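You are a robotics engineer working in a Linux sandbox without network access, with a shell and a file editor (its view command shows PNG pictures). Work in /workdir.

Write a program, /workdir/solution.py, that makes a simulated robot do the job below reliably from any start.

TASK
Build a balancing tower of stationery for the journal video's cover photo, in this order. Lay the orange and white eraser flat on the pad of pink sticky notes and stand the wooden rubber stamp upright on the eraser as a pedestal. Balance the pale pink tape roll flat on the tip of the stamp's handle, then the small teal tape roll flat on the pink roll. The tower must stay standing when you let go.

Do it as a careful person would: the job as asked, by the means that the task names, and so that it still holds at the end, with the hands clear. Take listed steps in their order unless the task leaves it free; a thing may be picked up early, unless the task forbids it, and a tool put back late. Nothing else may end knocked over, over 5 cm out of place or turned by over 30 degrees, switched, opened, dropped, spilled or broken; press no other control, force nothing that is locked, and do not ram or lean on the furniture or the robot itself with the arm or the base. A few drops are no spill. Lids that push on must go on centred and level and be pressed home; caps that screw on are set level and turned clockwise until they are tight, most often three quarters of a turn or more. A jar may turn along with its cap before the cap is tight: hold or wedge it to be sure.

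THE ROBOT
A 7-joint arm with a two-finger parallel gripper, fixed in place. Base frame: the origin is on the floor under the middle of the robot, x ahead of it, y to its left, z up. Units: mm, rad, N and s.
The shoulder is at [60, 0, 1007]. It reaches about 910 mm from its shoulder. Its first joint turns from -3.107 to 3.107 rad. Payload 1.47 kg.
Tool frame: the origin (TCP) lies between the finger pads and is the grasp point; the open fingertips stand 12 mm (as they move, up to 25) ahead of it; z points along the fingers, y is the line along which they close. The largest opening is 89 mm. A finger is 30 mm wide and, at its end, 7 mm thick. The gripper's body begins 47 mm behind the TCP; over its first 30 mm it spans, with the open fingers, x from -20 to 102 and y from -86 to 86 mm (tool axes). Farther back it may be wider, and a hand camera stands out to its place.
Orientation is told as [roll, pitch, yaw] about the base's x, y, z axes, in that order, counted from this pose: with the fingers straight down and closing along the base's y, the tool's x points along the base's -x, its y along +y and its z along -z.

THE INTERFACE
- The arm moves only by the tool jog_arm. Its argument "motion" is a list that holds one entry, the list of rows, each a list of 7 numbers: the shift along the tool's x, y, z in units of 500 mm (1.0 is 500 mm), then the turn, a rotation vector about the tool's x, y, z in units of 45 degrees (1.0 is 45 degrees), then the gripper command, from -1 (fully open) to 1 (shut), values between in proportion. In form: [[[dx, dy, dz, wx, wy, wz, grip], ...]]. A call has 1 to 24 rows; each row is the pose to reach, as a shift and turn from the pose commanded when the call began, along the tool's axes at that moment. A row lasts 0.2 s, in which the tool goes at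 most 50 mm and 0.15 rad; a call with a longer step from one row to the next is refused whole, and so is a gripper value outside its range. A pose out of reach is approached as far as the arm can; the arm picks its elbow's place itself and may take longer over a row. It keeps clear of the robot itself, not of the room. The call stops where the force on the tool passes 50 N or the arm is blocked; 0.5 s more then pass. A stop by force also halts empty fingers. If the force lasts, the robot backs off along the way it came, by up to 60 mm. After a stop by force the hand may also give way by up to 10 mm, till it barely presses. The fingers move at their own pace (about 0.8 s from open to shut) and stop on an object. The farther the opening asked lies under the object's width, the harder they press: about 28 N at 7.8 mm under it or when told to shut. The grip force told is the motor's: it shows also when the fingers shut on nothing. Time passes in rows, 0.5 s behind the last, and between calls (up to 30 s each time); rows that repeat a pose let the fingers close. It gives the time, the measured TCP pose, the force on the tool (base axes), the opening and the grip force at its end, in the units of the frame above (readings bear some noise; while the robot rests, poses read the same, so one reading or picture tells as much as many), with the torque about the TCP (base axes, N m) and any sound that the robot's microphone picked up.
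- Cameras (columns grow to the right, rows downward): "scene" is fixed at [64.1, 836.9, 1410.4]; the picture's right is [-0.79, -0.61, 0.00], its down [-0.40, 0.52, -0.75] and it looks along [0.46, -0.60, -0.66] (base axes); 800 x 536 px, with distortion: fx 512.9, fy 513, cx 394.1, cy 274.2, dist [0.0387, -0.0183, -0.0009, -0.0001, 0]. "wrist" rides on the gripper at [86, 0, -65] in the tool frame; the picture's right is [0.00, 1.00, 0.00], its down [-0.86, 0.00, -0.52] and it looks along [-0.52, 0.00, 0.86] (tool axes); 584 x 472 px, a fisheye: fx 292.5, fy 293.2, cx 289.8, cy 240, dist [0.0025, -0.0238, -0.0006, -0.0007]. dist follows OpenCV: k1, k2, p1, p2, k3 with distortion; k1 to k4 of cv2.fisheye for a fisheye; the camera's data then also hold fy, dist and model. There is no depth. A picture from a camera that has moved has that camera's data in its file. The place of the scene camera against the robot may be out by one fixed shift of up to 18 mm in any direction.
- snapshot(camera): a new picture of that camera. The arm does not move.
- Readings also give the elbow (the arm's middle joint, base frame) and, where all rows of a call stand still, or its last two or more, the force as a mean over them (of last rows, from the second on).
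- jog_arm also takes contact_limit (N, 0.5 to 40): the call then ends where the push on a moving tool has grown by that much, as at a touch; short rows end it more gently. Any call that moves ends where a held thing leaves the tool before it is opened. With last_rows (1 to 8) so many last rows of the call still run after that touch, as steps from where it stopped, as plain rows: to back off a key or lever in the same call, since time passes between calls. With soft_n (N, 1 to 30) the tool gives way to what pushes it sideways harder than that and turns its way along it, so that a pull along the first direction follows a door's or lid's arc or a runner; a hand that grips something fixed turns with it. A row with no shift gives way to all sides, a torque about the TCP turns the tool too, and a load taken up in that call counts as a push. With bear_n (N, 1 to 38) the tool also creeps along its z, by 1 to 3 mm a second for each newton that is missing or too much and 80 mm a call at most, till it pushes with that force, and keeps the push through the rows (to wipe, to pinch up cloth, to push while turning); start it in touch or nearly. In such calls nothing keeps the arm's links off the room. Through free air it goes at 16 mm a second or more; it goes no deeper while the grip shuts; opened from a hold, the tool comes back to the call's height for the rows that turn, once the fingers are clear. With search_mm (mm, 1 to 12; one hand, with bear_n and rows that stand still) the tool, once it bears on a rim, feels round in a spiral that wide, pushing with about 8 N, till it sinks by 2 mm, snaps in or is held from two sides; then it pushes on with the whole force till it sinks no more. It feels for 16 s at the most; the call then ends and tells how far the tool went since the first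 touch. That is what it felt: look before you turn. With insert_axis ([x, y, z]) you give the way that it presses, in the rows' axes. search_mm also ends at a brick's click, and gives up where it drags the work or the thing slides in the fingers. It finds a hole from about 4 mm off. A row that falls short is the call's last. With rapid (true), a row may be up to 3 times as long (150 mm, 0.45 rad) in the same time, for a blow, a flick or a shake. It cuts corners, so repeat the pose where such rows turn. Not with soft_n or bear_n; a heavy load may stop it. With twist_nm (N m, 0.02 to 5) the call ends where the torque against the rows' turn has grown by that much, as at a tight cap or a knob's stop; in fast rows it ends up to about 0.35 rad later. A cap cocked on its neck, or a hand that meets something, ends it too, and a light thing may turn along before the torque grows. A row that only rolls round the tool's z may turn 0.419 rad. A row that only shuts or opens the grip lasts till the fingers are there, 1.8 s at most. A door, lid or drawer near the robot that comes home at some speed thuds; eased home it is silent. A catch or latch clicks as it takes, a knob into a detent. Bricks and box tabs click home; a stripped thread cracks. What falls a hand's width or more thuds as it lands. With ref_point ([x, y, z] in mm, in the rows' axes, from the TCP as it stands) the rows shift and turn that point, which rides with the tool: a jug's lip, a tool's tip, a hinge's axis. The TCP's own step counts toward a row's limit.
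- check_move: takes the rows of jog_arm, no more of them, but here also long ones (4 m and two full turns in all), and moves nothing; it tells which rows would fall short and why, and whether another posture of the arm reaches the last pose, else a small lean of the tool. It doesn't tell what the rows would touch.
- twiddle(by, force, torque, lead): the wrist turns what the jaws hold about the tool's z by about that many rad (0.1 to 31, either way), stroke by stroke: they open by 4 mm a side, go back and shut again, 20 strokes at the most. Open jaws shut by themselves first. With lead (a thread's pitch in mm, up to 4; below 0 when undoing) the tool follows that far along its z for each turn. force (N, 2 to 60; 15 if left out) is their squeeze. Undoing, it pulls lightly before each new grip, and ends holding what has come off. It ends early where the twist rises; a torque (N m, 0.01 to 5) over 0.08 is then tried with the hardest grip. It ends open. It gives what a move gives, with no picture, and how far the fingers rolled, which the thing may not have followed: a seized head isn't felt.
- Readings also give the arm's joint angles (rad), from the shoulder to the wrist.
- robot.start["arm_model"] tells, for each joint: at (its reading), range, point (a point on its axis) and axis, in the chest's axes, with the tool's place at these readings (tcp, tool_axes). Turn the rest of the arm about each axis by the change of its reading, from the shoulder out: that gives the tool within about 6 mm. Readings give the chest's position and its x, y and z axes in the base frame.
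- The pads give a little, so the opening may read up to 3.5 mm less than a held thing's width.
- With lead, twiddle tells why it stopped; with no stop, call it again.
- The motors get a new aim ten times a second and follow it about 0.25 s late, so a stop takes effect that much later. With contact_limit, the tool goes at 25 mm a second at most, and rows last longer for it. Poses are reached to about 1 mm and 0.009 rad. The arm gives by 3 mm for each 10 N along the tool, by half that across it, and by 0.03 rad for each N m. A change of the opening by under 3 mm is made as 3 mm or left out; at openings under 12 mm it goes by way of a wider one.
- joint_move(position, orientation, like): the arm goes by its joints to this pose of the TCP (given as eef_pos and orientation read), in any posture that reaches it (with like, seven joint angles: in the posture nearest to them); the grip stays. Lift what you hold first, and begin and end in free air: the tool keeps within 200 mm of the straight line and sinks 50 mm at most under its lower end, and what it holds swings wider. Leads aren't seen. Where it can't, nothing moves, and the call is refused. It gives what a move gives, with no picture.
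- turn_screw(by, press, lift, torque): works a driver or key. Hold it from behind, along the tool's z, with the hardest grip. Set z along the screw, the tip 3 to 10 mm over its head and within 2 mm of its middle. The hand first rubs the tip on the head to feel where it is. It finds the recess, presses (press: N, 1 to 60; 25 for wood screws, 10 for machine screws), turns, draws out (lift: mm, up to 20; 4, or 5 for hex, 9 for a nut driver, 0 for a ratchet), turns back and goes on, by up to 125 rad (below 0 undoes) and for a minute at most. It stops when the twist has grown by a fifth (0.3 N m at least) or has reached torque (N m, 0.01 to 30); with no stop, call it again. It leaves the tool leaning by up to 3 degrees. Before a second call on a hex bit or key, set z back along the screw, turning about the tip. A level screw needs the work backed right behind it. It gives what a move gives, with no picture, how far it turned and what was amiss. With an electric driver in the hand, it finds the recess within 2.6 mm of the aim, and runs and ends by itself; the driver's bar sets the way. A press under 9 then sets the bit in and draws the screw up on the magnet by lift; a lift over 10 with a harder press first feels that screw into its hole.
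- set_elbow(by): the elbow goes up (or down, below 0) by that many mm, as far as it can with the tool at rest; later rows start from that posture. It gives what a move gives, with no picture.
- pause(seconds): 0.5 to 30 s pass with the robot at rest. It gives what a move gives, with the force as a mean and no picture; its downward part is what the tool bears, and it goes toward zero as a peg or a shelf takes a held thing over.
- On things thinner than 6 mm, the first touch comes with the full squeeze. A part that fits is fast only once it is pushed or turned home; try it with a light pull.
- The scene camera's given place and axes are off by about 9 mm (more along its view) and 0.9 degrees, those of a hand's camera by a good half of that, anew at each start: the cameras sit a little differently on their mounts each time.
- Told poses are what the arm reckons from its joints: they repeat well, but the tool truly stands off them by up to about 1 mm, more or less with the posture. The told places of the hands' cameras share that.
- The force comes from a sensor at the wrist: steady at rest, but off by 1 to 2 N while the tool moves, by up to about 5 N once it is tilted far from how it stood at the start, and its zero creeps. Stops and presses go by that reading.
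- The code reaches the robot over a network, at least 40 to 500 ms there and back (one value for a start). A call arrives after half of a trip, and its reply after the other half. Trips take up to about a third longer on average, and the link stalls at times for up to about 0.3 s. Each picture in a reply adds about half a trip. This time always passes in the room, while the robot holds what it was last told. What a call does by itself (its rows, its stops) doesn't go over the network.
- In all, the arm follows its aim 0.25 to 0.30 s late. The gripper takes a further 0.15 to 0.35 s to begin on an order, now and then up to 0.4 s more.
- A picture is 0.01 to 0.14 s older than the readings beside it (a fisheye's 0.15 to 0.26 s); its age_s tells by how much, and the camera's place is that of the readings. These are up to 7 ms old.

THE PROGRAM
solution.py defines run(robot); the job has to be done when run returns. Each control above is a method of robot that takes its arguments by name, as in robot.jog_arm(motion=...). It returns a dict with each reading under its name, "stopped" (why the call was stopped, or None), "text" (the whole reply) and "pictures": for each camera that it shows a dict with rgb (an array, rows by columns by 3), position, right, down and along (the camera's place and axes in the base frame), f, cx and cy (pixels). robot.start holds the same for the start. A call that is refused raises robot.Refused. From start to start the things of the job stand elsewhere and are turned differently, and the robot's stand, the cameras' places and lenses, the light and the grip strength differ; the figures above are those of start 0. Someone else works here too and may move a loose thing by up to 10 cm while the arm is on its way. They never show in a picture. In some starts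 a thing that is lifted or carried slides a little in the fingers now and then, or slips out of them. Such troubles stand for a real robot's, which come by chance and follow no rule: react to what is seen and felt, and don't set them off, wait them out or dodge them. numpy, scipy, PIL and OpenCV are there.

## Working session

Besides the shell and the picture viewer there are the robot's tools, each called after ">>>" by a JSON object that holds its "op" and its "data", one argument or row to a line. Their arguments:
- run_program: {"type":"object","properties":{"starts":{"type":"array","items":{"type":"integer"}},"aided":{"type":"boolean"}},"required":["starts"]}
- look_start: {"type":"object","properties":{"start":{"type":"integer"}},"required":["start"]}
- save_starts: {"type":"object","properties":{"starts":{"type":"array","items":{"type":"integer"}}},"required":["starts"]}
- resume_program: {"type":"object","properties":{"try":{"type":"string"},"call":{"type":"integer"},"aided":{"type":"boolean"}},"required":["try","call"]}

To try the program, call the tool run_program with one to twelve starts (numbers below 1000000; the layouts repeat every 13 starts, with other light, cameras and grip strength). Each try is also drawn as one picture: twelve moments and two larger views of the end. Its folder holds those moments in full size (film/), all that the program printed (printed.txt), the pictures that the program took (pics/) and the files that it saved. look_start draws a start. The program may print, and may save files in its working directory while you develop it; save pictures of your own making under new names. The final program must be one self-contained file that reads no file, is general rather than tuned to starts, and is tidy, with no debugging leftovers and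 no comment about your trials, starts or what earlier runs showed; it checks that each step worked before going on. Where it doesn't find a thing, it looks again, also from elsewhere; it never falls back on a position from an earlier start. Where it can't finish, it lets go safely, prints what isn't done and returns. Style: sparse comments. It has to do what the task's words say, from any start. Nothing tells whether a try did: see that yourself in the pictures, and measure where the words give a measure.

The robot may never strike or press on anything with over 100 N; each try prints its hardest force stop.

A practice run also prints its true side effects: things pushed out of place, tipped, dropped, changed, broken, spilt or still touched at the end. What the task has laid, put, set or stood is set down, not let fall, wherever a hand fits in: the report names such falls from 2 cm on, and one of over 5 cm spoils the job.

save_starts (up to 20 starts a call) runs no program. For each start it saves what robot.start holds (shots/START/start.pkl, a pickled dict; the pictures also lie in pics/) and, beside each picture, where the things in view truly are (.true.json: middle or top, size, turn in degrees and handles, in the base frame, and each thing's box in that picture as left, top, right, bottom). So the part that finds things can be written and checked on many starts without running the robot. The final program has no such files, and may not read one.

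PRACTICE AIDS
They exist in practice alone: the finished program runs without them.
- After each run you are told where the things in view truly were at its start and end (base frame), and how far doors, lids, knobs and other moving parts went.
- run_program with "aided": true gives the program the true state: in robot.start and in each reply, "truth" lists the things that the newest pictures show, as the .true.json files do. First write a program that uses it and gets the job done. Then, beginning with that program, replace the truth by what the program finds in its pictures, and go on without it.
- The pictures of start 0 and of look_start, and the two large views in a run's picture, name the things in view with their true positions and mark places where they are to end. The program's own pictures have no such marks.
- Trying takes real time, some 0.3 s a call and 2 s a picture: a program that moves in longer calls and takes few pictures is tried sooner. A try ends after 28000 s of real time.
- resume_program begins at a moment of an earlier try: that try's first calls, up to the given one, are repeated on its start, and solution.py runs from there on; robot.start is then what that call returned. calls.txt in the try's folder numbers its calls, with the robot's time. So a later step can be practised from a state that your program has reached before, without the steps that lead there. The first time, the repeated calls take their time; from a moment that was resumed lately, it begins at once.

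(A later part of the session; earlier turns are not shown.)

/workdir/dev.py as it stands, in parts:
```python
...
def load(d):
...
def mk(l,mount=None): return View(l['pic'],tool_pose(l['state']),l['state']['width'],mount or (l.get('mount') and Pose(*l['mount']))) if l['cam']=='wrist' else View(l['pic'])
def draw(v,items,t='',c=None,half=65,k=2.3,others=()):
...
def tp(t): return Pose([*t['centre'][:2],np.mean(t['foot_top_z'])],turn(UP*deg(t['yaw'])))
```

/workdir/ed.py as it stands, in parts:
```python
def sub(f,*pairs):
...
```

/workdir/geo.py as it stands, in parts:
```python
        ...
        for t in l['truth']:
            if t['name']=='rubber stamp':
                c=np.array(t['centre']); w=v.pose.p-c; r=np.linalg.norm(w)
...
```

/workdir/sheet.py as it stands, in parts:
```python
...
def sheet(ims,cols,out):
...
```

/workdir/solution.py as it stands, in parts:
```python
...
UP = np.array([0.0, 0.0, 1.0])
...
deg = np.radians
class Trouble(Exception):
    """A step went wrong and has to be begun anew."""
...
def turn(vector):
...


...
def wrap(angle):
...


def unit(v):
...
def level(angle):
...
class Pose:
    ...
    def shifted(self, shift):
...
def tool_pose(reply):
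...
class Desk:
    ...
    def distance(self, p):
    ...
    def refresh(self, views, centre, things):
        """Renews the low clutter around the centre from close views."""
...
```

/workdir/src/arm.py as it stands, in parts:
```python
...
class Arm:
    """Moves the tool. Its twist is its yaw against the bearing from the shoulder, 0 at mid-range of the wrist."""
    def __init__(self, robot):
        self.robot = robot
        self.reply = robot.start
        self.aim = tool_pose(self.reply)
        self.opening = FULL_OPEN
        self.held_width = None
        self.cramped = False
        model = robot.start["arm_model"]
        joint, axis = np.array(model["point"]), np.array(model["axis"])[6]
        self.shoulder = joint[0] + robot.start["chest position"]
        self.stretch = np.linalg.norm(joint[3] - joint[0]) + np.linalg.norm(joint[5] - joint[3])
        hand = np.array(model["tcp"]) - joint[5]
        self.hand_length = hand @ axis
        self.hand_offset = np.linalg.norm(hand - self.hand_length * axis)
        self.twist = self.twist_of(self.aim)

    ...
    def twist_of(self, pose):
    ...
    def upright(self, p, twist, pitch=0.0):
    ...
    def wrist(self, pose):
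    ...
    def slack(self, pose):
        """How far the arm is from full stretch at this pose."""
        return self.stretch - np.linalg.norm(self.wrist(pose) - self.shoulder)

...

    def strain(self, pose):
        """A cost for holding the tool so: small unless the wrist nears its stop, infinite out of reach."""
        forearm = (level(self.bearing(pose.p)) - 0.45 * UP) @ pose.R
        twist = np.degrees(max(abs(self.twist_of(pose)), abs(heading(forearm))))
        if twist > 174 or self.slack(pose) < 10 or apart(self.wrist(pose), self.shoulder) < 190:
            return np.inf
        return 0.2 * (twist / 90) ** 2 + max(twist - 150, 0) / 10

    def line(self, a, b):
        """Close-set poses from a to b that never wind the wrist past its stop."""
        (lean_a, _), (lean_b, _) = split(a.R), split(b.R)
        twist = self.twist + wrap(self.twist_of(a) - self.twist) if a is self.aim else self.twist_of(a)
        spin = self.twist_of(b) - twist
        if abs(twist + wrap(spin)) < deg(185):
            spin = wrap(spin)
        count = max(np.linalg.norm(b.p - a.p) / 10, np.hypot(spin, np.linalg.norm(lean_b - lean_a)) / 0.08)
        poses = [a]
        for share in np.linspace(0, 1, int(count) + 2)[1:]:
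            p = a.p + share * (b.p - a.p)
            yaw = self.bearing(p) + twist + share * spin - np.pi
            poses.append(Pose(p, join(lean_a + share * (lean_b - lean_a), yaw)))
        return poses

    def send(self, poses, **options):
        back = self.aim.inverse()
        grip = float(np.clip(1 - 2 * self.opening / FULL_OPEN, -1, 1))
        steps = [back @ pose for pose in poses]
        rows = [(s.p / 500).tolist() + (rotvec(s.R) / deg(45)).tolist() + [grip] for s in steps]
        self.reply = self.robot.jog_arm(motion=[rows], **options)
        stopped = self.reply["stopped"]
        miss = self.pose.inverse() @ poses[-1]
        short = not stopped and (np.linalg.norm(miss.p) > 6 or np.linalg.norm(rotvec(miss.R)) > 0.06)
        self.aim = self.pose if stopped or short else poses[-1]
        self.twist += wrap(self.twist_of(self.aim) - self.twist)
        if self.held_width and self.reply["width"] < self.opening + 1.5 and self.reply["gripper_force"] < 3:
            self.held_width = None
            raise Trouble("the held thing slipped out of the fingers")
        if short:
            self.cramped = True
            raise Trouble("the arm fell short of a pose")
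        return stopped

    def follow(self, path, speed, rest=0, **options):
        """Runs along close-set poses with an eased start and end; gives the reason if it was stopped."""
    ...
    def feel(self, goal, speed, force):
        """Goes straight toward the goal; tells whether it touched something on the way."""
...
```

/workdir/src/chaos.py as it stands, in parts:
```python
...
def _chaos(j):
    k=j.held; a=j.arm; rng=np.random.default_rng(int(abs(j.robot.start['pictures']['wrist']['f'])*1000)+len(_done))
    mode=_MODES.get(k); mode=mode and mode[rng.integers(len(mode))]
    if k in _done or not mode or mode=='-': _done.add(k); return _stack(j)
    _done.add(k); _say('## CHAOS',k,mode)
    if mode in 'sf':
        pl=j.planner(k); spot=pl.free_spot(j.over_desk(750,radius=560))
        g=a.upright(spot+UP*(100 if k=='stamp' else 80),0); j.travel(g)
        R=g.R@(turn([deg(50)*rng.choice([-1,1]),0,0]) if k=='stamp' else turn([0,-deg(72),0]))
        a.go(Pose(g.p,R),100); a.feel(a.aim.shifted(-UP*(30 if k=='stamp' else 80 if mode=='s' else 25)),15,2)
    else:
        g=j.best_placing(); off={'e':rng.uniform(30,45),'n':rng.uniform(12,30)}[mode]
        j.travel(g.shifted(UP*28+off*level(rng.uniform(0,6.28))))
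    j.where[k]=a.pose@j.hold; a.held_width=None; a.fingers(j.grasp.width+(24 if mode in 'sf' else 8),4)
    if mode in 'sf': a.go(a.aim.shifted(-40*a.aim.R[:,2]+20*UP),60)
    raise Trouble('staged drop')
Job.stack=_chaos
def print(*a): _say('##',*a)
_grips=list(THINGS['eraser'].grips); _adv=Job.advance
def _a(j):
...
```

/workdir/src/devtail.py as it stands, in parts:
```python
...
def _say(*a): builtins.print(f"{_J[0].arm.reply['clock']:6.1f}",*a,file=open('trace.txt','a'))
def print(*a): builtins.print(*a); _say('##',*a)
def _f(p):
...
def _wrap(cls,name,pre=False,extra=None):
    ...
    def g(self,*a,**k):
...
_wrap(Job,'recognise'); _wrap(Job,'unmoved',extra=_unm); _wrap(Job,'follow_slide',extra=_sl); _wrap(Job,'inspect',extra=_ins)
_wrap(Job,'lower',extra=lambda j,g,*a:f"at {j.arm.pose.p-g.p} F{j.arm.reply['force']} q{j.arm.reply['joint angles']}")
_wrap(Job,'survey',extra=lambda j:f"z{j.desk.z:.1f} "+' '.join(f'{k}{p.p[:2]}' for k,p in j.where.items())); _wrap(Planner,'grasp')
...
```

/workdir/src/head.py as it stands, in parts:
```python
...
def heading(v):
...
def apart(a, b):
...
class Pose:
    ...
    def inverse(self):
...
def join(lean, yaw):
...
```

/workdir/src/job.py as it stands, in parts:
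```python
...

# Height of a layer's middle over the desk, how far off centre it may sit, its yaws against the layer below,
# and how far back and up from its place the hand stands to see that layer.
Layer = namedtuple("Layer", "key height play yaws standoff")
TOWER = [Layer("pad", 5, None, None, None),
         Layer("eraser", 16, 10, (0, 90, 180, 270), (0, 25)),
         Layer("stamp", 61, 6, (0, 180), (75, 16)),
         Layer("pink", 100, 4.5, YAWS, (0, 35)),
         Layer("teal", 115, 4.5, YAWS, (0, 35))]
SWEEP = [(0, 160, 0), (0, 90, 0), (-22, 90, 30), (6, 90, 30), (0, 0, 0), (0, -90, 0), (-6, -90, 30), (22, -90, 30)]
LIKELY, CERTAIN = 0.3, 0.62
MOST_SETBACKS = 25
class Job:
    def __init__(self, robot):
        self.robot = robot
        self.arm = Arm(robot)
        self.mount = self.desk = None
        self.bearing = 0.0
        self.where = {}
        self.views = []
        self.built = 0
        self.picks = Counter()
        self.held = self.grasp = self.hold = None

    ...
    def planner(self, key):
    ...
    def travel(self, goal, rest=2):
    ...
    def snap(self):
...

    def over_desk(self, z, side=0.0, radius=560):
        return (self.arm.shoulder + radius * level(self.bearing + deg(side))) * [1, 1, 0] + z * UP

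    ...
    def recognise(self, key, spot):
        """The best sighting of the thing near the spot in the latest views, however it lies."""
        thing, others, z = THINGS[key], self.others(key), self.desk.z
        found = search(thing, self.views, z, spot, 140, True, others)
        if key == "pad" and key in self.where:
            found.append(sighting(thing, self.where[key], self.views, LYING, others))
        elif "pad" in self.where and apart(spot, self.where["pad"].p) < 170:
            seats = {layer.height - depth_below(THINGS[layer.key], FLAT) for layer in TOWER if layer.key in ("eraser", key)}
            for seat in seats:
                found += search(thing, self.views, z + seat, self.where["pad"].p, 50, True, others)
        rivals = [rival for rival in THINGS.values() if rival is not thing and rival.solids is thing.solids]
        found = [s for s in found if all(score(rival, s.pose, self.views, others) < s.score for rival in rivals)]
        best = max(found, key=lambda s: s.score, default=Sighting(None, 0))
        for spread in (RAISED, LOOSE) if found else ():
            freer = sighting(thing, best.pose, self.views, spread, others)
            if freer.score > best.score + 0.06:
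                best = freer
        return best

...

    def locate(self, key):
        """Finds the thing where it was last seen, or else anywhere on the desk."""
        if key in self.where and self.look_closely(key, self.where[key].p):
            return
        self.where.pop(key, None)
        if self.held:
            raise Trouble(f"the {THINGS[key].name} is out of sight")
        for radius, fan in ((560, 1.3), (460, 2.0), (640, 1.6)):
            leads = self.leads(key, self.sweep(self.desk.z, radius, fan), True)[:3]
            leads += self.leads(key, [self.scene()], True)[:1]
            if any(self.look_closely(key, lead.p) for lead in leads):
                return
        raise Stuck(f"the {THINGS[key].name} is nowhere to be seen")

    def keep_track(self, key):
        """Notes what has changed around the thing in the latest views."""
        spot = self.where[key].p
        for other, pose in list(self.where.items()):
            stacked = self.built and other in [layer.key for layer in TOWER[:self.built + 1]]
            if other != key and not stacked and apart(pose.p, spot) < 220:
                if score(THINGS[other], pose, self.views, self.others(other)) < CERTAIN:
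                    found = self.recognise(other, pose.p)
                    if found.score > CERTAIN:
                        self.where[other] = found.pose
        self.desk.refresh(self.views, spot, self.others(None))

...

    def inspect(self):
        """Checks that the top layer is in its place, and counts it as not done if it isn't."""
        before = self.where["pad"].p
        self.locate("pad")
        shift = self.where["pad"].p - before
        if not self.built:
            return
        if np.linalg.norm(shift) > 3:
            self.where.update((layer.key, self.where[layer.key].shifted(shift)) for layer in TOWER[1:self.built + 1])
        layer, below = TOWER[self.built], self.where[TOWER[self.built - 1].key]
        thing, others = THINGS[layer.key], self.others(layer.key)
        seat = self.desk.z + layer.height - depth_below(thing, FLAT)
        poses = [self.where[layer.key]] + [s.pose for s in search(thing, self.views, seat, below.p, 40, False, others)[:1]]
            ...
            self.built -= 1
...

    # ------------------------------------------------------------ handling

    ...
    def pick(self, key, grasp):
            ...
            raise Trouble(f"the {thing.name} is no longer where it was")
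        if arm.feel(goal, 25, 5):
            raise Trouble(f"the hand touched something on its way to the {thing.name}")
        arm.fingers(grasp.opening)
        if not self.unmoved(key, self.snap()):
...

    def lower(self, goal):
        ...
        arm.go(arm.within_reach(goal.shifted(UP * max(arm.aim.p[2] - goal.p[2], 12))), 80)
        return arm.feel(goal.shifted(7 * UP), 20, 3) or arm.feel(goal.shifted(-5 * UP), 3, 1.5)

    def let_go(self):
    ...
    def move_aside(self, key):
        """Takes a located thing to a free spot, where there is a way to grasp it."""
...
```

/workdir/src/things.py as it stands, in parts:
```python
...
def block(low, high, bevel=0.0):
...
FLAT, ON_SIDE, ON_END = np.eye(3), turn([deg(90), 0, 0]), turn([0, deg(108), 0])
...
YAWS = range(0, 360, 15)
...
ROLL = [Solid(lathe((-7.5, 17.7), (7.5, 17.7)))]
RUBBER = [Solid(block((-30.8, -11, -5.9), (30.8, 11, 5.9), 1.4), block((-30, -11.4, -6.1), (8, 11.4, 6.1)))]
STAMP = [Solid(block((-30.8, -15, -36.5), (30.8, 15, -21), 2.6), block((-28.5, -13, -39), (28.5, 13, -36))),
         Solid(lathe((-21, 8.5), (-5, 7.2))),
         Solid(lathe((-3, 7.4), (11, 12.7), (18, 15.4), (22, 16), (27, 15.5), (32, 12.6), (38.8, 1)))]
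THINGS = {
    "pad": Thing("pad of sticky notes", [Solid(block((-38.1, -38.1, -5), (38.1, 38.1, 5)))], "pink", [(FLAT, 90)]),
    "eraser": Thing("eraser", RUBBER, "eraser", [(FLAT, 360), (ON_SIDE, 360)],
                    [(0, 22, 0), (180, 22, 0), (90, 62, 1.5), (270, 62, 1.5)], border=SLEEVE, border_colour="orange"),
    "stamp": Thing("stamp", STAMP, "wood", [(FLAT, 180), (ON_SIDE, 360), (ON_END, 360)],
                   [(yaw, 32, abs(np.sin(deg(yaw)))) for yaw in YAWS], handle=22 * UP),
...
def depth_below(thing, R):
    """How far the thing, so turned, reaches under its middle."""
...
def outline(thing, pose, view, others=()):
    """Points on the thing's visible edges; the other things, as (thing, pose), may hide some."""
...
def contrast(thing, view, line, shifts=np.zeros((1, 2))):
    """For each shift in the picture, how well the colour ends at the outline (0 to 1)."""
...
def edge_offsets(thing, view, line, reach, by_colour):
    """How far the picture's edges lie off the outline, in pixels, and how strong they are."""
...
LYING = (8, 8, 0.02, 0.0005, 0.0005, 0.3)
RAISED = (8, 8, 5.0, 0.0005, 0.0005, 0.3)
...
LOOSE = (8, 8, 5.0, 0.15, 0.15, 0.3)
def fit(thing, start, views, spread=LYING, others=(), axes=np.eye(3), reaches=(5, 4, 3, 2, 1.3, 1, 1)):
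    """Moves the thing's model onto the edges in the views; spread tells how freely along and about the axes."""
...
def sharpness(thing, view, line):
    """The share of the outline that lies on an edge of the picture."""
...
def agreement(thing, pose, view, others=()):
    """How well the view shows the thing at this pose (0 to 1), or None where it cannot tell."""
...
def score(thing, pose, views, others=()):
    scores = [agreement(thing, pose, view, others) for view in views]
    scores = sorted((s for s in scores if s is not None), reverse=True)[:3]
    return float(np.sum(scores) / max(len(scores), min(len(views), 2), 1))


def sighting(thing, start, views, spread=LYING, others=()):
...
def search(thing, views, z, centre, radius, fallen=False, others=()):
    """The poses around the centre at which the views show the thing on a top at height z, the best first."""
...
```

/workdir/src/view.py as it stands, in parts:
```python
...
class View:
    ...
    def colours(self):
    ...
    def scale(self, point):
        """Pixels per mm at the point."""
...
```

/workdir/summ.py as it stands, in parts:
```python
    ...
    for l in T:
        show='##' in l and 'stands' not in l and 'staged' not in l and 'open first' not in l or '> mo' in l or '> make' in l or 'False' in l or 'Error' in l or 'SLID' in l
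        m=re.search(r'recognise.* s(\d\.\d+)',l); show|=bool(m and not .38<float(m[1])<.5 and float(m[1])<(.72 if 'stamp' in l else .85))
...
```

```bash
cd /workdir && python3 summ.py 009
```

```text
== runs/009_start35  511.2 end
 54.5 recognise eraser [370.8 386.8 755.6] -> [370.6 386.6 755.6] y78 t0.0 s0.81 <eraser e[-0.4 -0.4 -0.4] t0> 
 68.4 ## CHAOS eraser f
 75.0 ## Beginning the step anew: the arm fell short of a pose.
 95.1 > unwind 749.5299544685357 0
 161.3 recognise pink [613.9 413.1 757. ] -> [614.7 412.7 757. ] y-0 t0.0 s0.50 <washi e[ 0.7 -1.3 -0.5] t0> 
 177.3 ## CHAOS stamp s
 204.4 recognise stamp [482. 368.7 848.4] -> [482.2 366.5 765.5] y41 t90.0 s0.81 <rubber e[ 0.2 -1.5 0. ] t89> 
 204.4 > move_aside stamp
 321.8 ## CHAOS pink s
 328.1 ## Beginning the step anew: the arm fell short of a pose.
 345.9 > unwind 749.5299544685357 0
 403.0 inspect -> None pink s0.91 off[ 1.9 1.2 39. ] raised[0.1 0.2 0.3] loose t4.6 s0.96 <washi e[ 1.1 -0.3 -0.5] t5> 
 426.0 ## CHAOS teal f
 435.6 ## Beginning the step anew: the arm fell short of a pose.
 454.1 > unwind 749.5299544685357 0
 507.7 inspect -> None teal s0.95 off[ 1.7 0.5 15. ] raised[-0. 0.1 0.2] loose t5.6 s0.95 <washi e[ 0.8 -0.8 -0.5] t4> 
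== runs/009_start37  480.9 end
 72.0 ## CHAOS eraser f
 78.6 ## Beginning the step anew: the arm fell short of a pose.
 98.4 > unwind 750.3737040185752 0
 183.1 ## CHAOS stamp s
 288.5 ## CHAOS pink s
 295.8 ## Beginning the step anew: the arm fell short of a pose.
 315.2 > unwind 750.3737040185752 0
 369.2 inspect -> None pink s0.93 off[ 1.1 -1.4 39. ] raised[-0. 0.3 0.6] loose t2.7 s0.95 <washi e[0.6 0.3 0.4] t3> 
 391.5 ## CHAOS teal f
 402.5 ## Beginning the step anew: the arm fell short of a pose.
 422.1 > unwind 750.3737040185752 0
== runs/009_start38 1233.1 end
 58.5 ## CHAOS eraser f
 65.3 ## Beginning the step anew: the arm fell short of a pose.
 81.9 > unwind 749.5609674755924 0
 130.2 ## Beginning the step anew: the eraser is not in its place.
 136.2 recognise eraser [311.8 613.5 765.8] -> [313.8 592.1 765.6] y-83 t0.0 s0.55 <eraser e[ 2.8 -20.9 -0.4] t0> 
 152.1 recognise teal [474.6 488.9 757.1] -> [474.1 488.4 757.1] y5 t0.0 s0.50 <washi e[ 0.1 -0.6 -0.4] t0> 
 152.1 > move_aside eraser
 176.3 lower [276.3 490.2 778.5] y90 t179.4 -> True at [-0.6 0.6 2.8] F[-0.4, 0.0, 0.2] 
 189.7 recognise teal [474.6 488.9 757.1] -> [474.8 488.3 757.1] y6 t0.0 s0.50 <washi e[ 0.8 -0.7 -0.4] t0> 
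 224.8 ## Beginning the step anew: the eraser is not in its place.
 230.8 recognise eraser [312.7 612. 765.5] -> [314.8 590.7 765.6] y-84 t0.0 s0.55 <eraser e[ 2.8 -21.3 -0.4] t0> 
 246.7 > move_aside eraser
 263.5 ## Beginning the step anew: the held thing slipped out of the fingers.
 309.0 ## Beginning the step anew: the eraser is not in its place.
 315.1 recognise eraser [311.9 612.7 765.8] -> [313.9 591.7 765.6] y-84 t0.0 s0.53 <eraser e[ 1.9 -21.3 -0.4] t0> 
 331.1 > move_aside eraser
 366.2 recognise teal [474.6 488.9 757.1] -> [474.9 487.9 757.1] y4 t0.0 s0.50 <washi e[ 0.9 -1.1 -0.4] t0> 
 402.2 ## Beginning the step anew: the eraser is not in its place.
 408.2 recognise eraser [312.5 612. 765.7] -> [314.4 591.2 765.6] y-84 t0.0 s0.53 <eraser e[ 2.4 -20.8 -0.4] t0> 
 424.2 recognise teal [474.6 488.9 757.1] -> [474.6 488.2 757.1] y1 t0.0 s0.50 <washi e[ 0.6 -0.8 -0.4] t0> 
 424.2 > move_aside eraser
 447.8 lower [276.3 490.7 779. ] y90 t179.2 -> True at [0.5 0.3 3.7] F[-0.5, -0.1, 0.2] 
 459.9 recognise teal [474.6 488.9 757.1] -> [474.2 488.3 757.1] y1 t0.0 s0.50 <washi e[ 0.2 -0.7 -0.4] t0> 
 496.1 ## Beginning the step anew: the eraser is not in its place.
 502.2 recognise eraser [312.4 611.7 765.8] -> [314.3 590.8 765.6] y-84 t0.0 s0.52 <eraser e[ 2.3 -21.2 -0.4] t0> 
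 518.2 recognise teal [474.6 488.9 757.1] -> [474.1 488.5 757.1] y2 t0.0 s0.50 <washi e[ 0.1 -0.5 -0.4] t0> 
 518.2 > move_aside eraser
 542.9 lower [276.3 490.8 778.7] y90 t179.7 -> True at [0.3 0.4 2.7] F[-0.6, 0.1, -0.2] 
 555.0 recognise teal [474.6 488.9 757.1] -> [474.5 488.5 757.1] y3 t0.0 s0.50 <washi e[ 0.5 -0.5 -0.4] t0> 
 590.1 ## Beginning the step anew: the eraser is not in its place.
 596.2 recognise eraser [313.1 611.9 766.8] -> [314.8 590.8 765.6] y-84 t0.0 s0.53 <eraser e[ 1.8 -21.2 -0.4] t0> 
 612.1 > move_aside eraser
 629.7 ## Beginning the step anew: the held thing slipped out of the fingers.
 641.2 recognise teal [474.6 488.9 757.1] -> [475.1 488.1 757.1] y4 t0.0 s0.50 <washi e[ 1.1 -0.9 -0.4] t0> 
 655.9 follow_slide v108 -> None hold [-0.7 0.1 25.5] y0 t179.1 now [-0.1 -0. 0.1] SLID sh1.00 w21.8 <eraser e[ 1. -0.5 -1.4] t0> 
 663.9 follow_slide v109 -> None hold [-0.7 0.1 25.5] y0 t179.1 now [-0.1 -0. -0. ] SLID sh0.99 w21.8 <eraser e[ 0.2 -1.3 -1.6] t1> 
 676.1 ## Beginning the step anew: the eraser is not in its place.
 682.0 recognise eraser [312.2 612.7 764.9] -> [313.9 592.2 765.6] y-84 t0.0 s0.51 <eraser e[ 1.9 -20.8 -0.4] t0> 
 698.2 recognise teal [474.6 488.9 757.1] -> [474.2 488. 757.1] y0 t0.0 s0.50 <washi e[ 0.2 -1. -0.4] t0> 
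 698.2 > move_aside eraser
 721.4 lower [278.8 489.9 779.1] y90 t179.7 -> True at [0.9 0.2 2.6] F[-0.8, -0.2, -0.1] 
 733.6 recognise teal [474.6 488.9 757.1] -> [474.2 488.8 757.1] y6 t0.0 s0.50 <washi e[ 0.2 -0.2 -0.4] t0> 
 768.7 ## Beginning the step anew: the eraser is not in its place.
 774.7 recognise eraser [312.4 611.4 765.7] -> [314.4 589.8 765.6] y-84 t0.0 s0.53 <eraser e[ 2.4 -21.2 -0.4] t0> 
 790.7 recognise teal [474.6 488.9 757.1] -> [474.4 488.1 757.1] y-1 t0.0 s0.50 <washi e[ 0.4 -0.9 -0.4] t0> 
 790.7 > move_aside eraser
 814.3 lower [278.8 490.9 778.1] y90 t179.8 -> True at [1. 0.4 2.8] F[-0.7, -0.1, -0.2] 
 826.1 recognise teal [474.6 488.9 757.1] -> [474.5 488.3 757.1] y7 t0.0 s0.50 <washi e[ 0.5 -0.7 -0.4] t0> 
 861.6 ## Beginning the step anew: the eraser is not in its place.
 867.6 recognise eraser [311.5 611.7 766. ] -> [313.7 590.4 765.6] y-84 t0.0 s0.51 <eraser e[ 2.7 -20.6 -0.4] t0> 
 883.6 recognise teal [474.6 488.9 757.1] -> [474.5 487.8 757.1] y-5 t0.0 s0.50 <washi e[ 0.5 -1.2 -0.4] t0> 
 883.6 > move_aside eraser
 906.9 lower [278.8 490.2 778.8] y90 t179.6 -> True at [-0.4 -0.2 3.1] F[-1.0, 0.1, -0.3] 
 918.8 recognise teal [474.6 488.9 757.1] -> [474.7 488.5 757.1] y7 t0.0 s0.50 <washi e[ 0.7 -0.5 -0.4] t0> 
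 954.5 ## Beginning the step anew: the eraser is not in its place.
 960.4 recognise eraser [312.1 612.7 765.5] -> [314.7 590.6 765.6] y-85 t0.0 s0.52 <eraser e[ 1.7 -20.4 -0.4] t0> 
 976.8 recognise teal [474.6 488.9 757.1] -> [474.2 488.6 757.1] y-6 t0.0 s0.50 <washi e[ 0.2 -0.4 -0.4] t0> 
 976.8 > move_aside eraser
1000.2 lower [278.8 490. 778.8] y90 t179.5 -> True at [ 0.7 -0.1 2.4] F[-0.8, 0.1, 0.2] 
1012.3 recognise teal [474.6 488.9 757.1] -> [474.4 488.5 757.1] y8 t0.0 s0.50 <washi e[ 0.4 -0.5 -0.4] t0> 
1047.3 ## Beginning the step anew: the eraser is not in its place.
1053.3 recognise eraser [312.2 611.7 765.6] -> [314.1 590.2 765.6] y-83 t0.0 s0.53 <eraser e[ 2.1 -20.8 -0.4] t0> 
1069.2 recognise teal [474.6 488.9 757.1] -> [474.3 488.4 757.1] y-3 t0.0 s0.50 <washi e[ 0.3 -0.6 -0.4] t0> 
1069.2 > move_aside eraser
1092.4 lower [278.8 490.1 778.4] y90 t179.2 -> True at [-0.3 0.3 3.3] F[-1.2, 0.2, -0.2] 
1104.4 recognise teal [474.6 488.9 757.1] -> [474.3 488.6 757.1] y9 t0.0 s0.50 <washi e[ 0.3 -0.4 -0.4] t0> 
1125.4 lower [312.6 611.9 787.2] y96 t180.0 -> True at [0.1 0.1 3. ] F[-1.2, 0.3, -0.1] 
1126.2 follow_slide v184 -> None hold [-1.3 0.1 25.9] y0 t179.0 now [-0.2 0. 0.3] SLID sh0.99 w21.8 <eraser e[ 0. -1.3 -1.7] t0> 
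1138.5 ## Beginning the step anew: the eraser is not in its place.
1144.5 recognise eraser [313. 610.7 764.3] -> [314.9 590.9 765.6] y-84 t0.0 s0.52 <eraser e[ 2.9 -21.1 -0.4] t0> 
1160.4 recognise teal [474.6 488.9 757.1] -> [474. 488.4 757.1] y-4 t0.0 s0.50 <washi e[ 0. -0.6 -0.4] t0> 
1160.4 > move_aside eraser
1184.0 lower [278.8 490. 778.8] y90 t179.5 -> True at [-0.2 0.1 3. ] F[-1.2, 0.1, -0.3] 
1196.0 recognise teal [474.6 488.9 757.1] -> [475. 487.8 757.1] y2 t0.0 s0.50 <washi e[ 1. -1.2 -0.4] t0> 
1230.1 ## Beginning the step anew: the eraser is not in its place.
1230.1 ## Not done, as too many steps went wrong. Not on the tower: eraser, stamp, pink roll, teal roll.
```

```bash
cd /workdir && sed -i 's/^        if show or \(.*\): print(\(.*\))$/        if show or \1:\n            n+=1\n            if n<22: print(\2)/; s/; print(.==.,d,T\[-1\]\[:60\])/; n=0; print("==",d,T[-2][:70])/' summ.py && cat > t.py <<'E'
from dev import *
L=load('runs/009_start38'); th=THINGS['eraser']; ims=[]; ims2=[]
for i,l in enumerate(L):
    t=[t for t in l['truth'] if t['name']=='eraser']
    if l['cam']=='wrist' and t and t[0]['centre'][2]==766 and not l['held'] and len(ims)<7:
        v=mk(l); P=tp(t[0]); o=[(THINGS['pad'],Pose(*l['where']['pad']))]; P=fit(th,P,[v],LYING,o); ln=outline(th,P,v,o)
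        s=f"{i} c{contrast(th,v,ln)[0]:.2f} sh{sharpness(th,v,ln):.2f} a{agreement(th,P,v,o):.2f}"
        ims.append(draw(v,[(th,P)],s,half=55,k=2)); v.rgb=255*cv2.merge([v.colours['orange'],v.colours['eraser'],v.colours['pink']]); ims2.append(draw(v,[(th,P)],'',half=55,k=2))
sheet(ims+ims2,7,'v/s.png')
E
python3 t.py; grep -n -i -m3 "reach\|short" runs/009_start37/calls.txt | cut -c1-300; python3 -c "
import pickle; print(pickle.load(open('shots/0/start.pkl','rb'))['arm_model']['range'])"
```

```text
[[-3.05433, 3.05433], [-2.02458, 2.05949], [-3.05433, 3.05433], [-0.05236, 3.15905], [-3.05433, 3.05433], [-1.65806, 3.10669], [-3.05433, 3.05433]]
```

View /workdir/v/s.png

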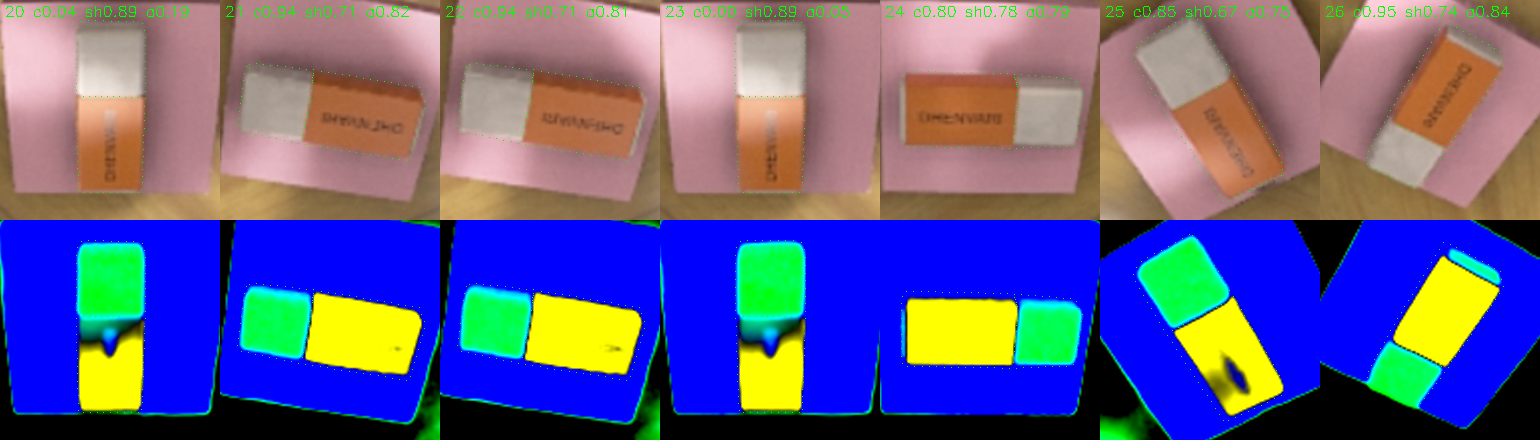

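```bash
cd /workdir && cat > t.py <<'E'
from dev import *
from collections import defaultdict
th=THINGS['eraser']; A=defaultdict(list)
knob=THINGS['stamp']._replace(solids=STAMP[2:])
for d in sorted(glob.glob('runs/00[6789]_*')):
    L=load(d)
    for i,l in enumerate(L[:70]):
        t=[t for t in l['truth'] if t['name']=='eraser']; st=[t for t in l['truth'] if t['name']=='rubber stamp']
        if l['cam']!='wrist' or not t or l['held'] or not l['mount'] or apart(t[0]['centre'],l['state']['eef_pos'])>30 or t[0]['tilt'] or (st and apart(st[0]['centre'],t[0]['centre'])<90): continue
        v=mk(l); P=fit(th,tp(t[0]),[v]); ln=outline(th,P,v); o,s=edge_offsets(th,v,ln,4,0.0)
        for p,w,oo,ss,inn in zip(P.inverse()(ln.points),ln.points,o,s,ln.inner):
            part='border' if inn else ('x+' if p[0]>28.5 else 'x-' if p[0]<-29 else 'yw' if p[0]>8 else 'yo')+(' top' if p[2]>0 else ' low')
            A[part,P.p[2]>760].append((oo/v.scale(w),ss))
    H=[i for i,l in enumerate(L) if l['held']=='pink']
    if not H: continue
    i=H[-1]; a,b=mk(L[i-1]),mk(L[i]); S=Pose(*L[i]['where']['stamp']); P=Pose(*L[i]['where']['pink']); R=b.tool.R; pk=THINGS['pink']
    V=[mk(l) for l in L[i+1:i+3]]; Q=fit(pk,P,V,LOOSE); j=[k for k,l in enumerate(L) if l['held']=='stamp'][-1]; W=[mk(l) for l in L[j+1:j+3]]
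    o=[(pk,Pose(*L[i-1]['where']['pink']))]; f=lambda x:(x@R)[:2].round(1)
    print(d[5:],'e(lean)',f(Q.R[:,2]*[10,10,0]),'believed',f(P.p-S.p),'inhand',f(fit(pk,P,[b]).p-P.p),'knob2',f(S.p-fit(knob,S,W).p),'stamp1',f(S.p-fit(THINGS['stamp'],S,[a],others=o).p),'F',f(np.array(L[i]['state']['force'])),'T',f(np.array(L[i]['state']['wrist_torque'])*1000),'yaw',round(np.degrees(heading(S.R[:,0]@R))))
for part in sorted({k[0] for k in A}): print(part,' | '.join(f"{np.percentile(np.array(A[part,k])[:,0],[25,50,75])} s{np.median(np.array(A[part,k])[:,1]):.2f}" for k in(False,True) if len(A[part,k])>15))
E
python3 t.py
```

```text
006_start2 e(lean) [-0.  -0.2] believed [-0.4 -0.3] inhand [0.1 0.3] knob2 [ 0.  -0.4] stamp1 [-0.2 -0.2] F [0.2 0.2] T [  9.  -41.5] yaw 0
007_start26 e(lean) [-0.  0.] believed [ 5.2 -0.2] inhand [-1.2  0.4] knob2 [-0.1  0.1] stamp1 [0.7 0.6] F [ 0.6 -0.1] T [-36.5 -77.7] yaw -30
007_start27 e(lean) [-0.1  0.2] believed [ 0.3 -0.2] inhand [-0.4  0.2] knob2 [-0.2  0.1] stamp1 [-0.2  0.8] F [0.1 0.2] T [42.3  4.2] yaw -60
007_start29 e(lean) [0.1 0. ] believed [13.4 -0.2] inhand [-0.1  0.2] knob2 [-0.2 -0. ] stamp1 [0.5 0.6] F [ 0.2 -0.2] T [-32.2 -11.7] yaw -62
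007_start30 e(lean) [0.1 0. ] believed [-0.4 -0.4] inhand [-0.8  0.2] knob2 [-0.3 -0.1] stamp1 [-0.1  0.2] F [ 0.2 -0. ] T [-19.5 -34.9] yaw 45
007_start31 e(lean) [-0.2 -0.2] believed [-0.   0.1] inhand [0.1 0.1] knob2 [-0.4 -0.1] stamp1 [ 0. -0.] F [1.1 0.2] T [  20.1 -162.8] yaw 0
007_start33 e(lean) [-0.1  0.1] believed [ 0.5 -0.1] inhand [-0.8  0.4] knob2 [-0.  -0.2] stamp1 [ 0.1 -0.3] F [0.3 0.2] T [ 37.2 -59.2] yaw -120
008_start34 e(lean) [0.3 0.2] believed [0.4 0. ] inhand [-0.2  0.3] knob2 [-0.2 -0. ] stamp1 [0.4 0.2] F [-0.2 -0.1] T [0. 0.] yaw 30
008_start36 e(lean) [0.1 0. ] believed [-0.1  0.3] inhand [-0.   0.1] knob2 [ 0.1 -0.2] stamp1 [0.2 0.1] F [0.4 0. ] T [  4.3 -89.3] yaw 30
009_start35 e(lean) [0.6 0.5] believed [1.3 1. ] inhand [-0.3  0.4] knob2 [-0.2  0.1] stamp1 [0.1 0.2] F [-0.2 -0.5] T [-64.3  27.6] yaw -75
009_start37 e(lean) [0.  0.5] believed [-0.2  1.2] inhand [-1.2  0.4] knob2 [0. 0.] stamp1 [0.3 0.2] F [0.  0.4] T [30.1 -9.9] yaw 15
border [-0.02  0.04  0.13] s1.32 | [-0.    0.07  0.18] s1.25
x+ low [-0.36 -0.24 -0.16] s0.57 | [-0.53 -0.39 -0.27] s0.50
x+ top [-0.25 -0.11  0.06] s0.69 | [-0.45 -0.24 -0.06] s0.66
x- low [-0.54 -0.05  0.13] s0.59 | [-0.5  -0.13  0.07] s0.53
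x- top [-1.08 -0.84 -0.56] s0.90 | [-1.11 -0.9  -0.63] s0.89
yo low [-0.62 -0.32 -0.12] s0.63 | [-0.41 -0.29 -0.18] s0.71
yo top [-0.37 -0.2  -0.05] s0.70 | [-0.67 -0.3  -0.07] s0.74
yw low [-0.65 -0.43 -0.24] s0.67 | [-0.71 -0.45 -0.2 ] s0.50
yw top [-0.62 -0.38 -0.22] s0.77 | [-0.9  -0.54 -0.33] s0.66
```

```bash
cd /workdir && python3 - <<'E'
from ed import sub
sub('src/things.py',("block((-30.8, -11, -5.9), (30.8, 11, 5.9), 1.4), block((-30, -11.4, -6.1), (8, 11.4, 6.1))","block((-30.6, -10.7, -5.9), (30.6, 10.7, 5.9), 1.5), block((-29, -11.1, -6.1), (8, 11.1, 6.1))"),
('''reverse=True)[:3]
''','''reverse=True)
    scores = scores[:max(len(scores) - 1, 2)]  # glare may spoil one view
'''))
sub('src/arm.py',('''        self.stretch = np.linalg.norm(joint[3] - joint[0]) + np.linalg.norm(joint[5] - joint[3])
''','''        self.upper, self.lower = np.linalg.norm(joint[3] - joint[0]), np.linalg.norm(joint[5] - joint[3])
        self.crook = np.arccos(abs(unit(joint[5] - joint[3]) @ model["axis"][4]))
'''),("self.stretch - np","self.upper + self.lower - np"),
("        self.cramped = False\n        model","        self.cramped = False\n        self.failed = []\n        model"),
('''            self.cramped = True
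''','''            self.cramped = True
            self.failed.append(poses[-1])
'''))
s=open('src/arm.py').read()
a=s.index("    def strain("); b=s.index("    def line(")
s=s[:a]+'''    def forearm(self, pose):
        """The forearm's direction with the elbow up."""
        way = self.wrist(pose) - self.shoulder
        span = np.linalg.norm(way)
        bend = np.arccos((self.lower ** 2 + span ** 2 - self.upper ** 2) / (2 * self.lower * span))
        dip = bend + self.crook - np.arcsin(way[2] / span)
        return np.cos(dip) * level(heading(way)) - np.sin(dip) * UP

    def strain(self, pose):
        """A cost for holding the tool so: small unless the wrist nears its limits, infinite out of reach."""
        if self.slack(pose) < 10 or apart(self.wrist(pose), self.shoulder) < 190:
            return np.inf
        forearm = self.forearm(pose) @ pose.R
        twist = np.degrees(max(abs(self.twist_of(pose)), abs(heading(forearm))))
        bend = np.degrees(np.arccos(min(forearm[2], 1)))
        if twist > 174:
            return np.inf
        failures = sum(np.linalg.norm(pose.p - f.p) < 70 and np.trace(pose.R.T @ f.R) > 2.85 for f in self.failed)
        return 0.2 * (twist / 90) ** 2 + max(twist - 150, 0) / 10 + max(25 - bend, 0) / 10 + 1.5 * failures

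'''+s[b:]
open('src/arm.py','w').write(s)
s=open('src/job.py').read()
a=s.index("        for spread in (RAISED, LOOSE)"); b=s.index("    def locate(")
s=s[:a]+'''        for spread in (RAISED, LOOSE):
            if 0 < best.score < 0.75:
                freer = sighting(thing, best.pose, self.views, spread, others)
                change = best.pose.inverse() @ freer.pose
                if freer.score > best.score + 0.1 and (np.linalg.norm(change.p) > 3 or change.tilt > deg(7)):
                    best = freer
        return best

    def look_at(self, spot, thorough):
        """Takes views from over the spot: two, or three from all round and never twice the same."""
        arm = self.arm
        if thorough:
            self.rounds += 1
            twists = np.copysign(1, arm.twist) * deg([115, 0, -115]) + deg(35) * np.sin(2.4 * self.rounds)
        else:
            twists = np.clip(arm.twist, -deg(120), deg(120)) - np.copysign(deg([0, 80]), arm.twist)
        top = self.planner(self.held).known[self.desk.distance(spot) < 130].max(initial=25 if self.held else 75)
        self.views = []
        for twist in twists:
            self.travel(arm.upright(np.r_[spot[:2], self.desk.z + top + 55], twist))
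            self.views.append(self.snap())

    def look_closely(self, key, spot):
        thorough = False
        for _ in range(4):
            self.look_at(spot, thorough)
            pose, certainty = self.recognise(key, spot)
            centred = certainty > LIKELY and apart(pose.p, spot) < 50
            if centred and certainty > (CERTAIN if thorough else CLEAR):
                self.where[key] = pose
                return True
            if thorough and (centred or certainty <= LIKELY):
                break
            spot = pose.p if certainty > LIKELY else spot
            thorough = certainty <= CLEAR
        return False

'''+s[b:]
a=s.index("                if score(THINGS[other], pose"); b=s.index("        self.desk.refresh(")
s=s[:a]+'''                seen = [agreement(THINGS[other], pose, view, self.others(other)) for view in self.views]
                if max((s for s in seen if s is not None), default=1) < CERTAIN:
                    found = self.recognise(other, pose.p)
                    if found.score > 0.42:
                        self.where[other] = found.pose
'''+s[b:]
a=s.index("    def inspect("); b=s.index("    # ------------------------------------------------------------ handling")
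s=s[:a]+'''    def top_layer(self):
        """The top layer's pose if the latest views show it in its place, or else None."""
        layer, below = TOWER[self.built], self.where[TOWER[self.built - 1].key]
        thing, others, views = THINGS[layer.key], self.others(layer.key), self.views
        height = self.desk.z + layer.height
        found = search(thing, views, height - depth_below(thing, FLAT), below.p, 40, False, others)
        expected = Pose(np.r_[below.p[:2], height], turn(UP * heading(self.where[layer.key].R[:, 0])))
        starts = [expected] + [s.pose for s in found[:1]]
        pose, certainty = max((sighting(thing, p, views, RAISED, others) for p in starts), key=lambda s: s.score)
        if certainty < CERTAIN or abs(pose.p[2] - height) > 4.5 or apart(pose.p, below.p) > layer.play:
            return None
        return fit(thing, Pose(np.r_[pose.p[:2], height], pose.R), views, LYING, others)

    def inspect(self):
        """Checks that the top layer is in its place, and counts it as not done if it isn't."""
        before = self.where["pad"].p
        self.locate("pad")
        if not self.built:
            return
        shift = self.where["pad"].p - before
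        if np.linalg.norm(shift) > 3:
            self.where.update((layer.key, self.where[layer.key].shifted(shift)) for layer in TOWER[1:self.built + 1])
        layer = TOWER[self.built]
        key, thing = layer.key, THINGS[layer.key]
        pose = self.top_layer()
        if not pose:
            self.look_at(self.where["pad"].p, True)
            pose = self.top_layer()
        if not pose:
            self.built -= 1
            raise Trouble(f"the {thing.name} is not in its place")
        self.where[key] = pose
        if layer.slant and not self.held:
            pose = fit(thing, pose, self.views, LOOSE, self.others(key))
            if pose.tilt > deg(layer.slant + self.picks[key]):
                self.where[key] = pose
                self.built -= 1
                self.move_aside(key)
                self.inspect()
                raise Trouble(f"the {thing.name} sat aslant")

'''+s[b:]
open('src/job.py','w').write(s)
sub('src/job.py',("LIKELY, CERTAIN = 0.3, 0.62","LIKELY, CERTAIN, CLEAR = 0.3, 0.57, 0.7"),("        self.built = 0\n","        self.built = self.rounds = 0\n"),
('''# Height of a layer's middle over the desk, how far off centre it may sit, its yaws against the layer below,
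# and how far back and up from its place the hand stands to see that layer.
Layer = namedtuple("Layer", "key height play yaws standoff")
TOWER = [Layer("pad", 5, None, None, None),''','''# Height of a layer's middle over the desk, how far off centre it may sit, its yaws against the layer below,
# how far back and up from its place the hand stands to see that layer, and the slant allowed for a roll.
Layer = namedtuple("Layer", "key height play yaws standoff slant", defaults=[None] * 4)
TOWER = [Layer("pad", 5),'''),("100, 4.5, YAWS, (0, 35))","100, 4.5, YAWS, (0, 35), 6)"),("115, 4.5, YAWS, (0, 35))","115, 4.5, YAWS, (0, 35), 9)"),
('''        return arm.feel(goal.shifted(7 * UP), 20, 3) or arm.feel(goal.shifted(-5 * UP), 3, 1.5)
''','''        if arm.feel(goal.shifted(7 * UP), 20, 3):
            return True
        goal = goal.shifted((arm.aim(self.hold.p) - arm.pose(self.hold.p)) * [1, 1, 0])
        return bool(arm.follow([arm.aim, goal.shifted(4 * UP), goal.shifted(-5 * UP)], 3, contact_limit=1.5))
'''),
('''        if arm.feel(goal, 25, 5):
''','''        if arm.feel(goal, 25, 5):
            arm.failed.append(goal)
'''))
sub('src/devtail.py',("_wrap(Job,'lower',extra=lambda j,g,*a:f\"at {j.arm.pose.p-g.p}","_wrap(Arm,'feel',extra=lambda a,*k:f'err{a.pose([0,0,20])-a.aim([0,0,20])}'); _wrap(Job,'lower',extra=lambda j,g,*a:f\"at {j.arm.pose(j.hold.p)-g(j.hold.p)}"),
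("def print(*a): builtins.print(*a); _say('##',*a)","def print(*a): _say('##',*a,*([_J[0].arm.reply['joint angles']] if 'short' in a[0] else []))"))
sub('src/chaos.py',("def print(*a): _say('##',*a)\n",""),("else 80),0)","else 80),0 if k=='stamp' else deg(110))"),("radius=560","radius=590"))
sub('summ.py',(" or 'SLID' in l"," or 'SLID' in l or 'Not done' in l"))
E
cat > t.py <<'E'
from dev import *
class R: start=pickle.load(open('shots/0/start.pkl','rb'))
a=Arm(R); print(a.upper,a.lower,a.crook,a.hand_length,a.hand_offset); E=[]
for d in ('runs/008_start36','runs/009_start35','runs/007_start33'):
  for l in load(d)[2:]:
    p=tool_pose(l['state']); q=l['state']['joint angles']; f=a.forearm(p)@p.R
    E.append([np.arccos(f[2])-q[5],wrap(abs(heading(f))-abs(q[6]))])
print(np.percentile(E,[0,10,50,90,100],axis=0).T)
E
python3 t.py; ./build.sh devtail chaos; echo "_MODES=dict(eraser='sf',stamp='-',pink='s',teal='-')" >> solution.py
```

```text
297.6391271321699 351.15805558181347 0.22255351453425629 246.81566 76.0033660840677
[[-0.11 -0.03 -0.    0.    0.1 ]
 [-0.18 -0.09  0.03  0.15  0.42]]
1468 solution.py
```

>>> {"op": "run_program", "data": {
  "starts": [38,32],
  "aided": true
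}}

```text
start 38: the program ran to its end; ended at 384 s after 221 calls; force stops 0; side effects: washi tipped; picture: runs/010_start38/film.png
truly, at the start (base frame, mm): eraser middle [596.0, 244.0, 756.0], turned -177.0 degrees; sticky notes middle [312.0, 612.0, 755.0], turned 6.0 degrees; rubber stamp middle [452.0, 246.0, 789.0], turned -68.0 degrees; washi tape roll middle [511.0, 183.0, 757.0], turned 69.0 degrees; washi tape roll middle [474.0, 489.0, 757.0], turned -61.0 degrees; washi tape roll middle [361.0, 531.0, 757.0], turned -45.0 degrees; purple pen cap middle [645.0, 488.0, 755.0], turned 77.0 degrees; pencil middle [714.0, 432.0, 754.0], turned 33.0 degrees
truly, at the end (base frame, mm): eraser middle [312.0, 614.0, 766.0], turned -84.0 degrees; sticky notes middle [312.0, 612.0, 755.0], turned 6.0 degrees; rubber stamp middle [312.0, 614.0, 811.0], turned -84.0 degrees; washi tape roll middle [312.0, 614.0, 850.0], turned -12.0 degrees; washi tape roll middle [312.0, 615.0, 865.0], turned -50.0 degrees; washi tape roll middle [361.0, 531.0, 757.0], turned -45.0 degrees; striped planet sticker middle [383.0, 707.0, 766.0], turned -45.0 degrees; coral sunburst sticker middle [364.0, 724.0, 766.0], turned -45.0 degrees; slim teal star sticker middle [387.0, 730.0, 766.0], turned -45.0 degrees; tracker page fold middle [451.0, 758.0, 764.0], turned to 0.0 degrees (shut 0.0, open 60.0); tracker page fold middle [434.0, 776.0, 766.0], turned to -0.6 degrees (shut 0.0, open 60.0); tracker page middle [460.0, 750.0, 761.0], turned to -0.3 degrees (shut 0.0, open 124.0); tracker page fold middle [406.0, 804.0, 763.0], turned to 0.8 degrees (shut 0.0, open 60.0); gold tassel middle [253.0, 812.0, 751.0], turned -25.0 degrees; journal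 cover middle [411.0, 798.0, 753.0], turned to -0.0 degrees (shut 179.0, open 0.0); october page middle [513.0, 696.0, 757.0], turned to -0.0 degrees (shut 0.0, open 178.0)
truly, parts that move: october page turns from 0 (shut) to 178 (open) degrees: -0 at the start, -0 to -0 on the way, -0 at the end; thermal printer design dial turns from -45 (shut) to 45 (open) degrees: -0 at the start, -0 to -0 on the way, -0 at the end; thermal printer lid turns from 0 (shut) to 105 (open) degrees: -0 at the start, -0 to -0 on the way, -0 at the end; print key slides from 0 (shut) to 2 (open) mm: -0 at the start, -0 to -0 on the way, -0 at the end; thermal printer power switch slides from 0 (shut) to 10 (open) mm: 0 at the start, 0 to 0 on the way, 0 at the end; blank page turns from 0 (shut) to 178 (open) degrees: -0 at the start, -0 to -0 on the way, -0 at the end; tracker page turns from 0 (shut) to 124 (open) degrees: -0.3 at the start, -0.3 to -0.3 on the way, -0.3 at the end; tracker page fold turns from 0 (shut) to 60 (open) degrees: 0 at the start, 0 to 0 on the way, 0 at the end

start 32: the program ran to its end; ended at 354 s after 176 calls; force stops 0; side effects: none; picture: runs/010_start32/film.png
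truly, at the start (base frame, mm): eraser middle [576.0, 36.0, 756.0], turned 8.0 degrees; sticky notes middle [428.0, 337.0, 755.0], turned 129.0 degrees; rubber stamp middle [356.0, 264.0, 789.0], turned 22.0 degrees; washi tape roll middle [638.0, 101.0, 757.0], turned -102.0 degrees; washi tape roll middle [239.0, 552.0, 757.0], turned 87.0 degrees
truly, at the end (base frame, mm): eraser middle [429.0, 337.0, 766.0], turned -141.0 degrees; sticky notes middle [428.0, 337.0, 755.0], turned 129.0 degrees; rubber stamp middle [429.0, 337.0, 811.0], turned 38.0 degrees; washi tape roll middle [429.0, 338.0, 850.0], turned -14.0 degrees; washi tape roll middle [430.0, 338.0, 865.0], turned 58.0 degrees; washi tape roll middle [372.0, 434.0, 757.0], turned -45.0 degrees; striped planet sticker middle [489.0, 460.0, 766.0], turned -45.0 degrees; coral sunburst sticker middle [470.0, 477.0, 766.0], turned -45.0 degrees; tracker page fold middle [558.0, 511.0, 764.0], turned to 0.0 degrees (shut 0.0, open 60.0); tracker page middle [566.0, 503.0, 761.0], turned to -0.3 degrees (shut 0.0, open 124.0); tracker page fold middle [540.0, 528.0, 766.0], turned to -0.6 degrees (shut 0.0, open 60.0); october page middle [619.0, 449.0, 757.0], turned to -0.0 degrees (shut 0.0, open 178.0); blank page middle [619.0, 449.0, 756.0], turned to -0.0 degrees (shut 0.0, open 178.0); bullet journal middle [619.0, 449.0, 753.0], turned -45.0 degrees; tracker page fold middle [512.0, 557.0, 763.0], turned to 0.8 degrees (shut 0.0, open 60.0); magenta gel pen cap middle [746.0, 397.0, 885.0], turned 112.0 degrees
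truly, parts that move: october page turns from 0 (shut) to 178 (open) degrees: -0 at the start, -0 to -0 on the way, -0 at the end; blank page turns from 0 (shut) to 178 (open) degrees: -0 at the start, -0 to -0 on the way, -0 at the end; tracker page fold turns from 0 (shut) to 60 (open) degrees: 0 at the start, 0 to 0.8 on the way, 0 at the end; tracker page turns from 0 (shut) to 124 (open) degrees: -0.3 at the start, -0.3 to -0.3 on the way, -0.3 at the end; sticker pack end flap turns from 0 (shut) to 178 (open) degrees: -0 at the start, -0 to -0 on the way, -0 at the end; sticker sheet fold turns from 0 (shut) to 70 (open) degrees: 0.9 at the start, 0.9 to 0.9 on the way, 0.9 at the end; tracker page fold turns from 0 (shut) to 60 (open) degrees: 0.8 at the start, 0.8 to 0.8 on the way, 0.8 at the end; sticker book cover turns from 0 (shut) to 175 (open) degrees: -0 at the start, -0 to -0 on the way, -0 at the end
```

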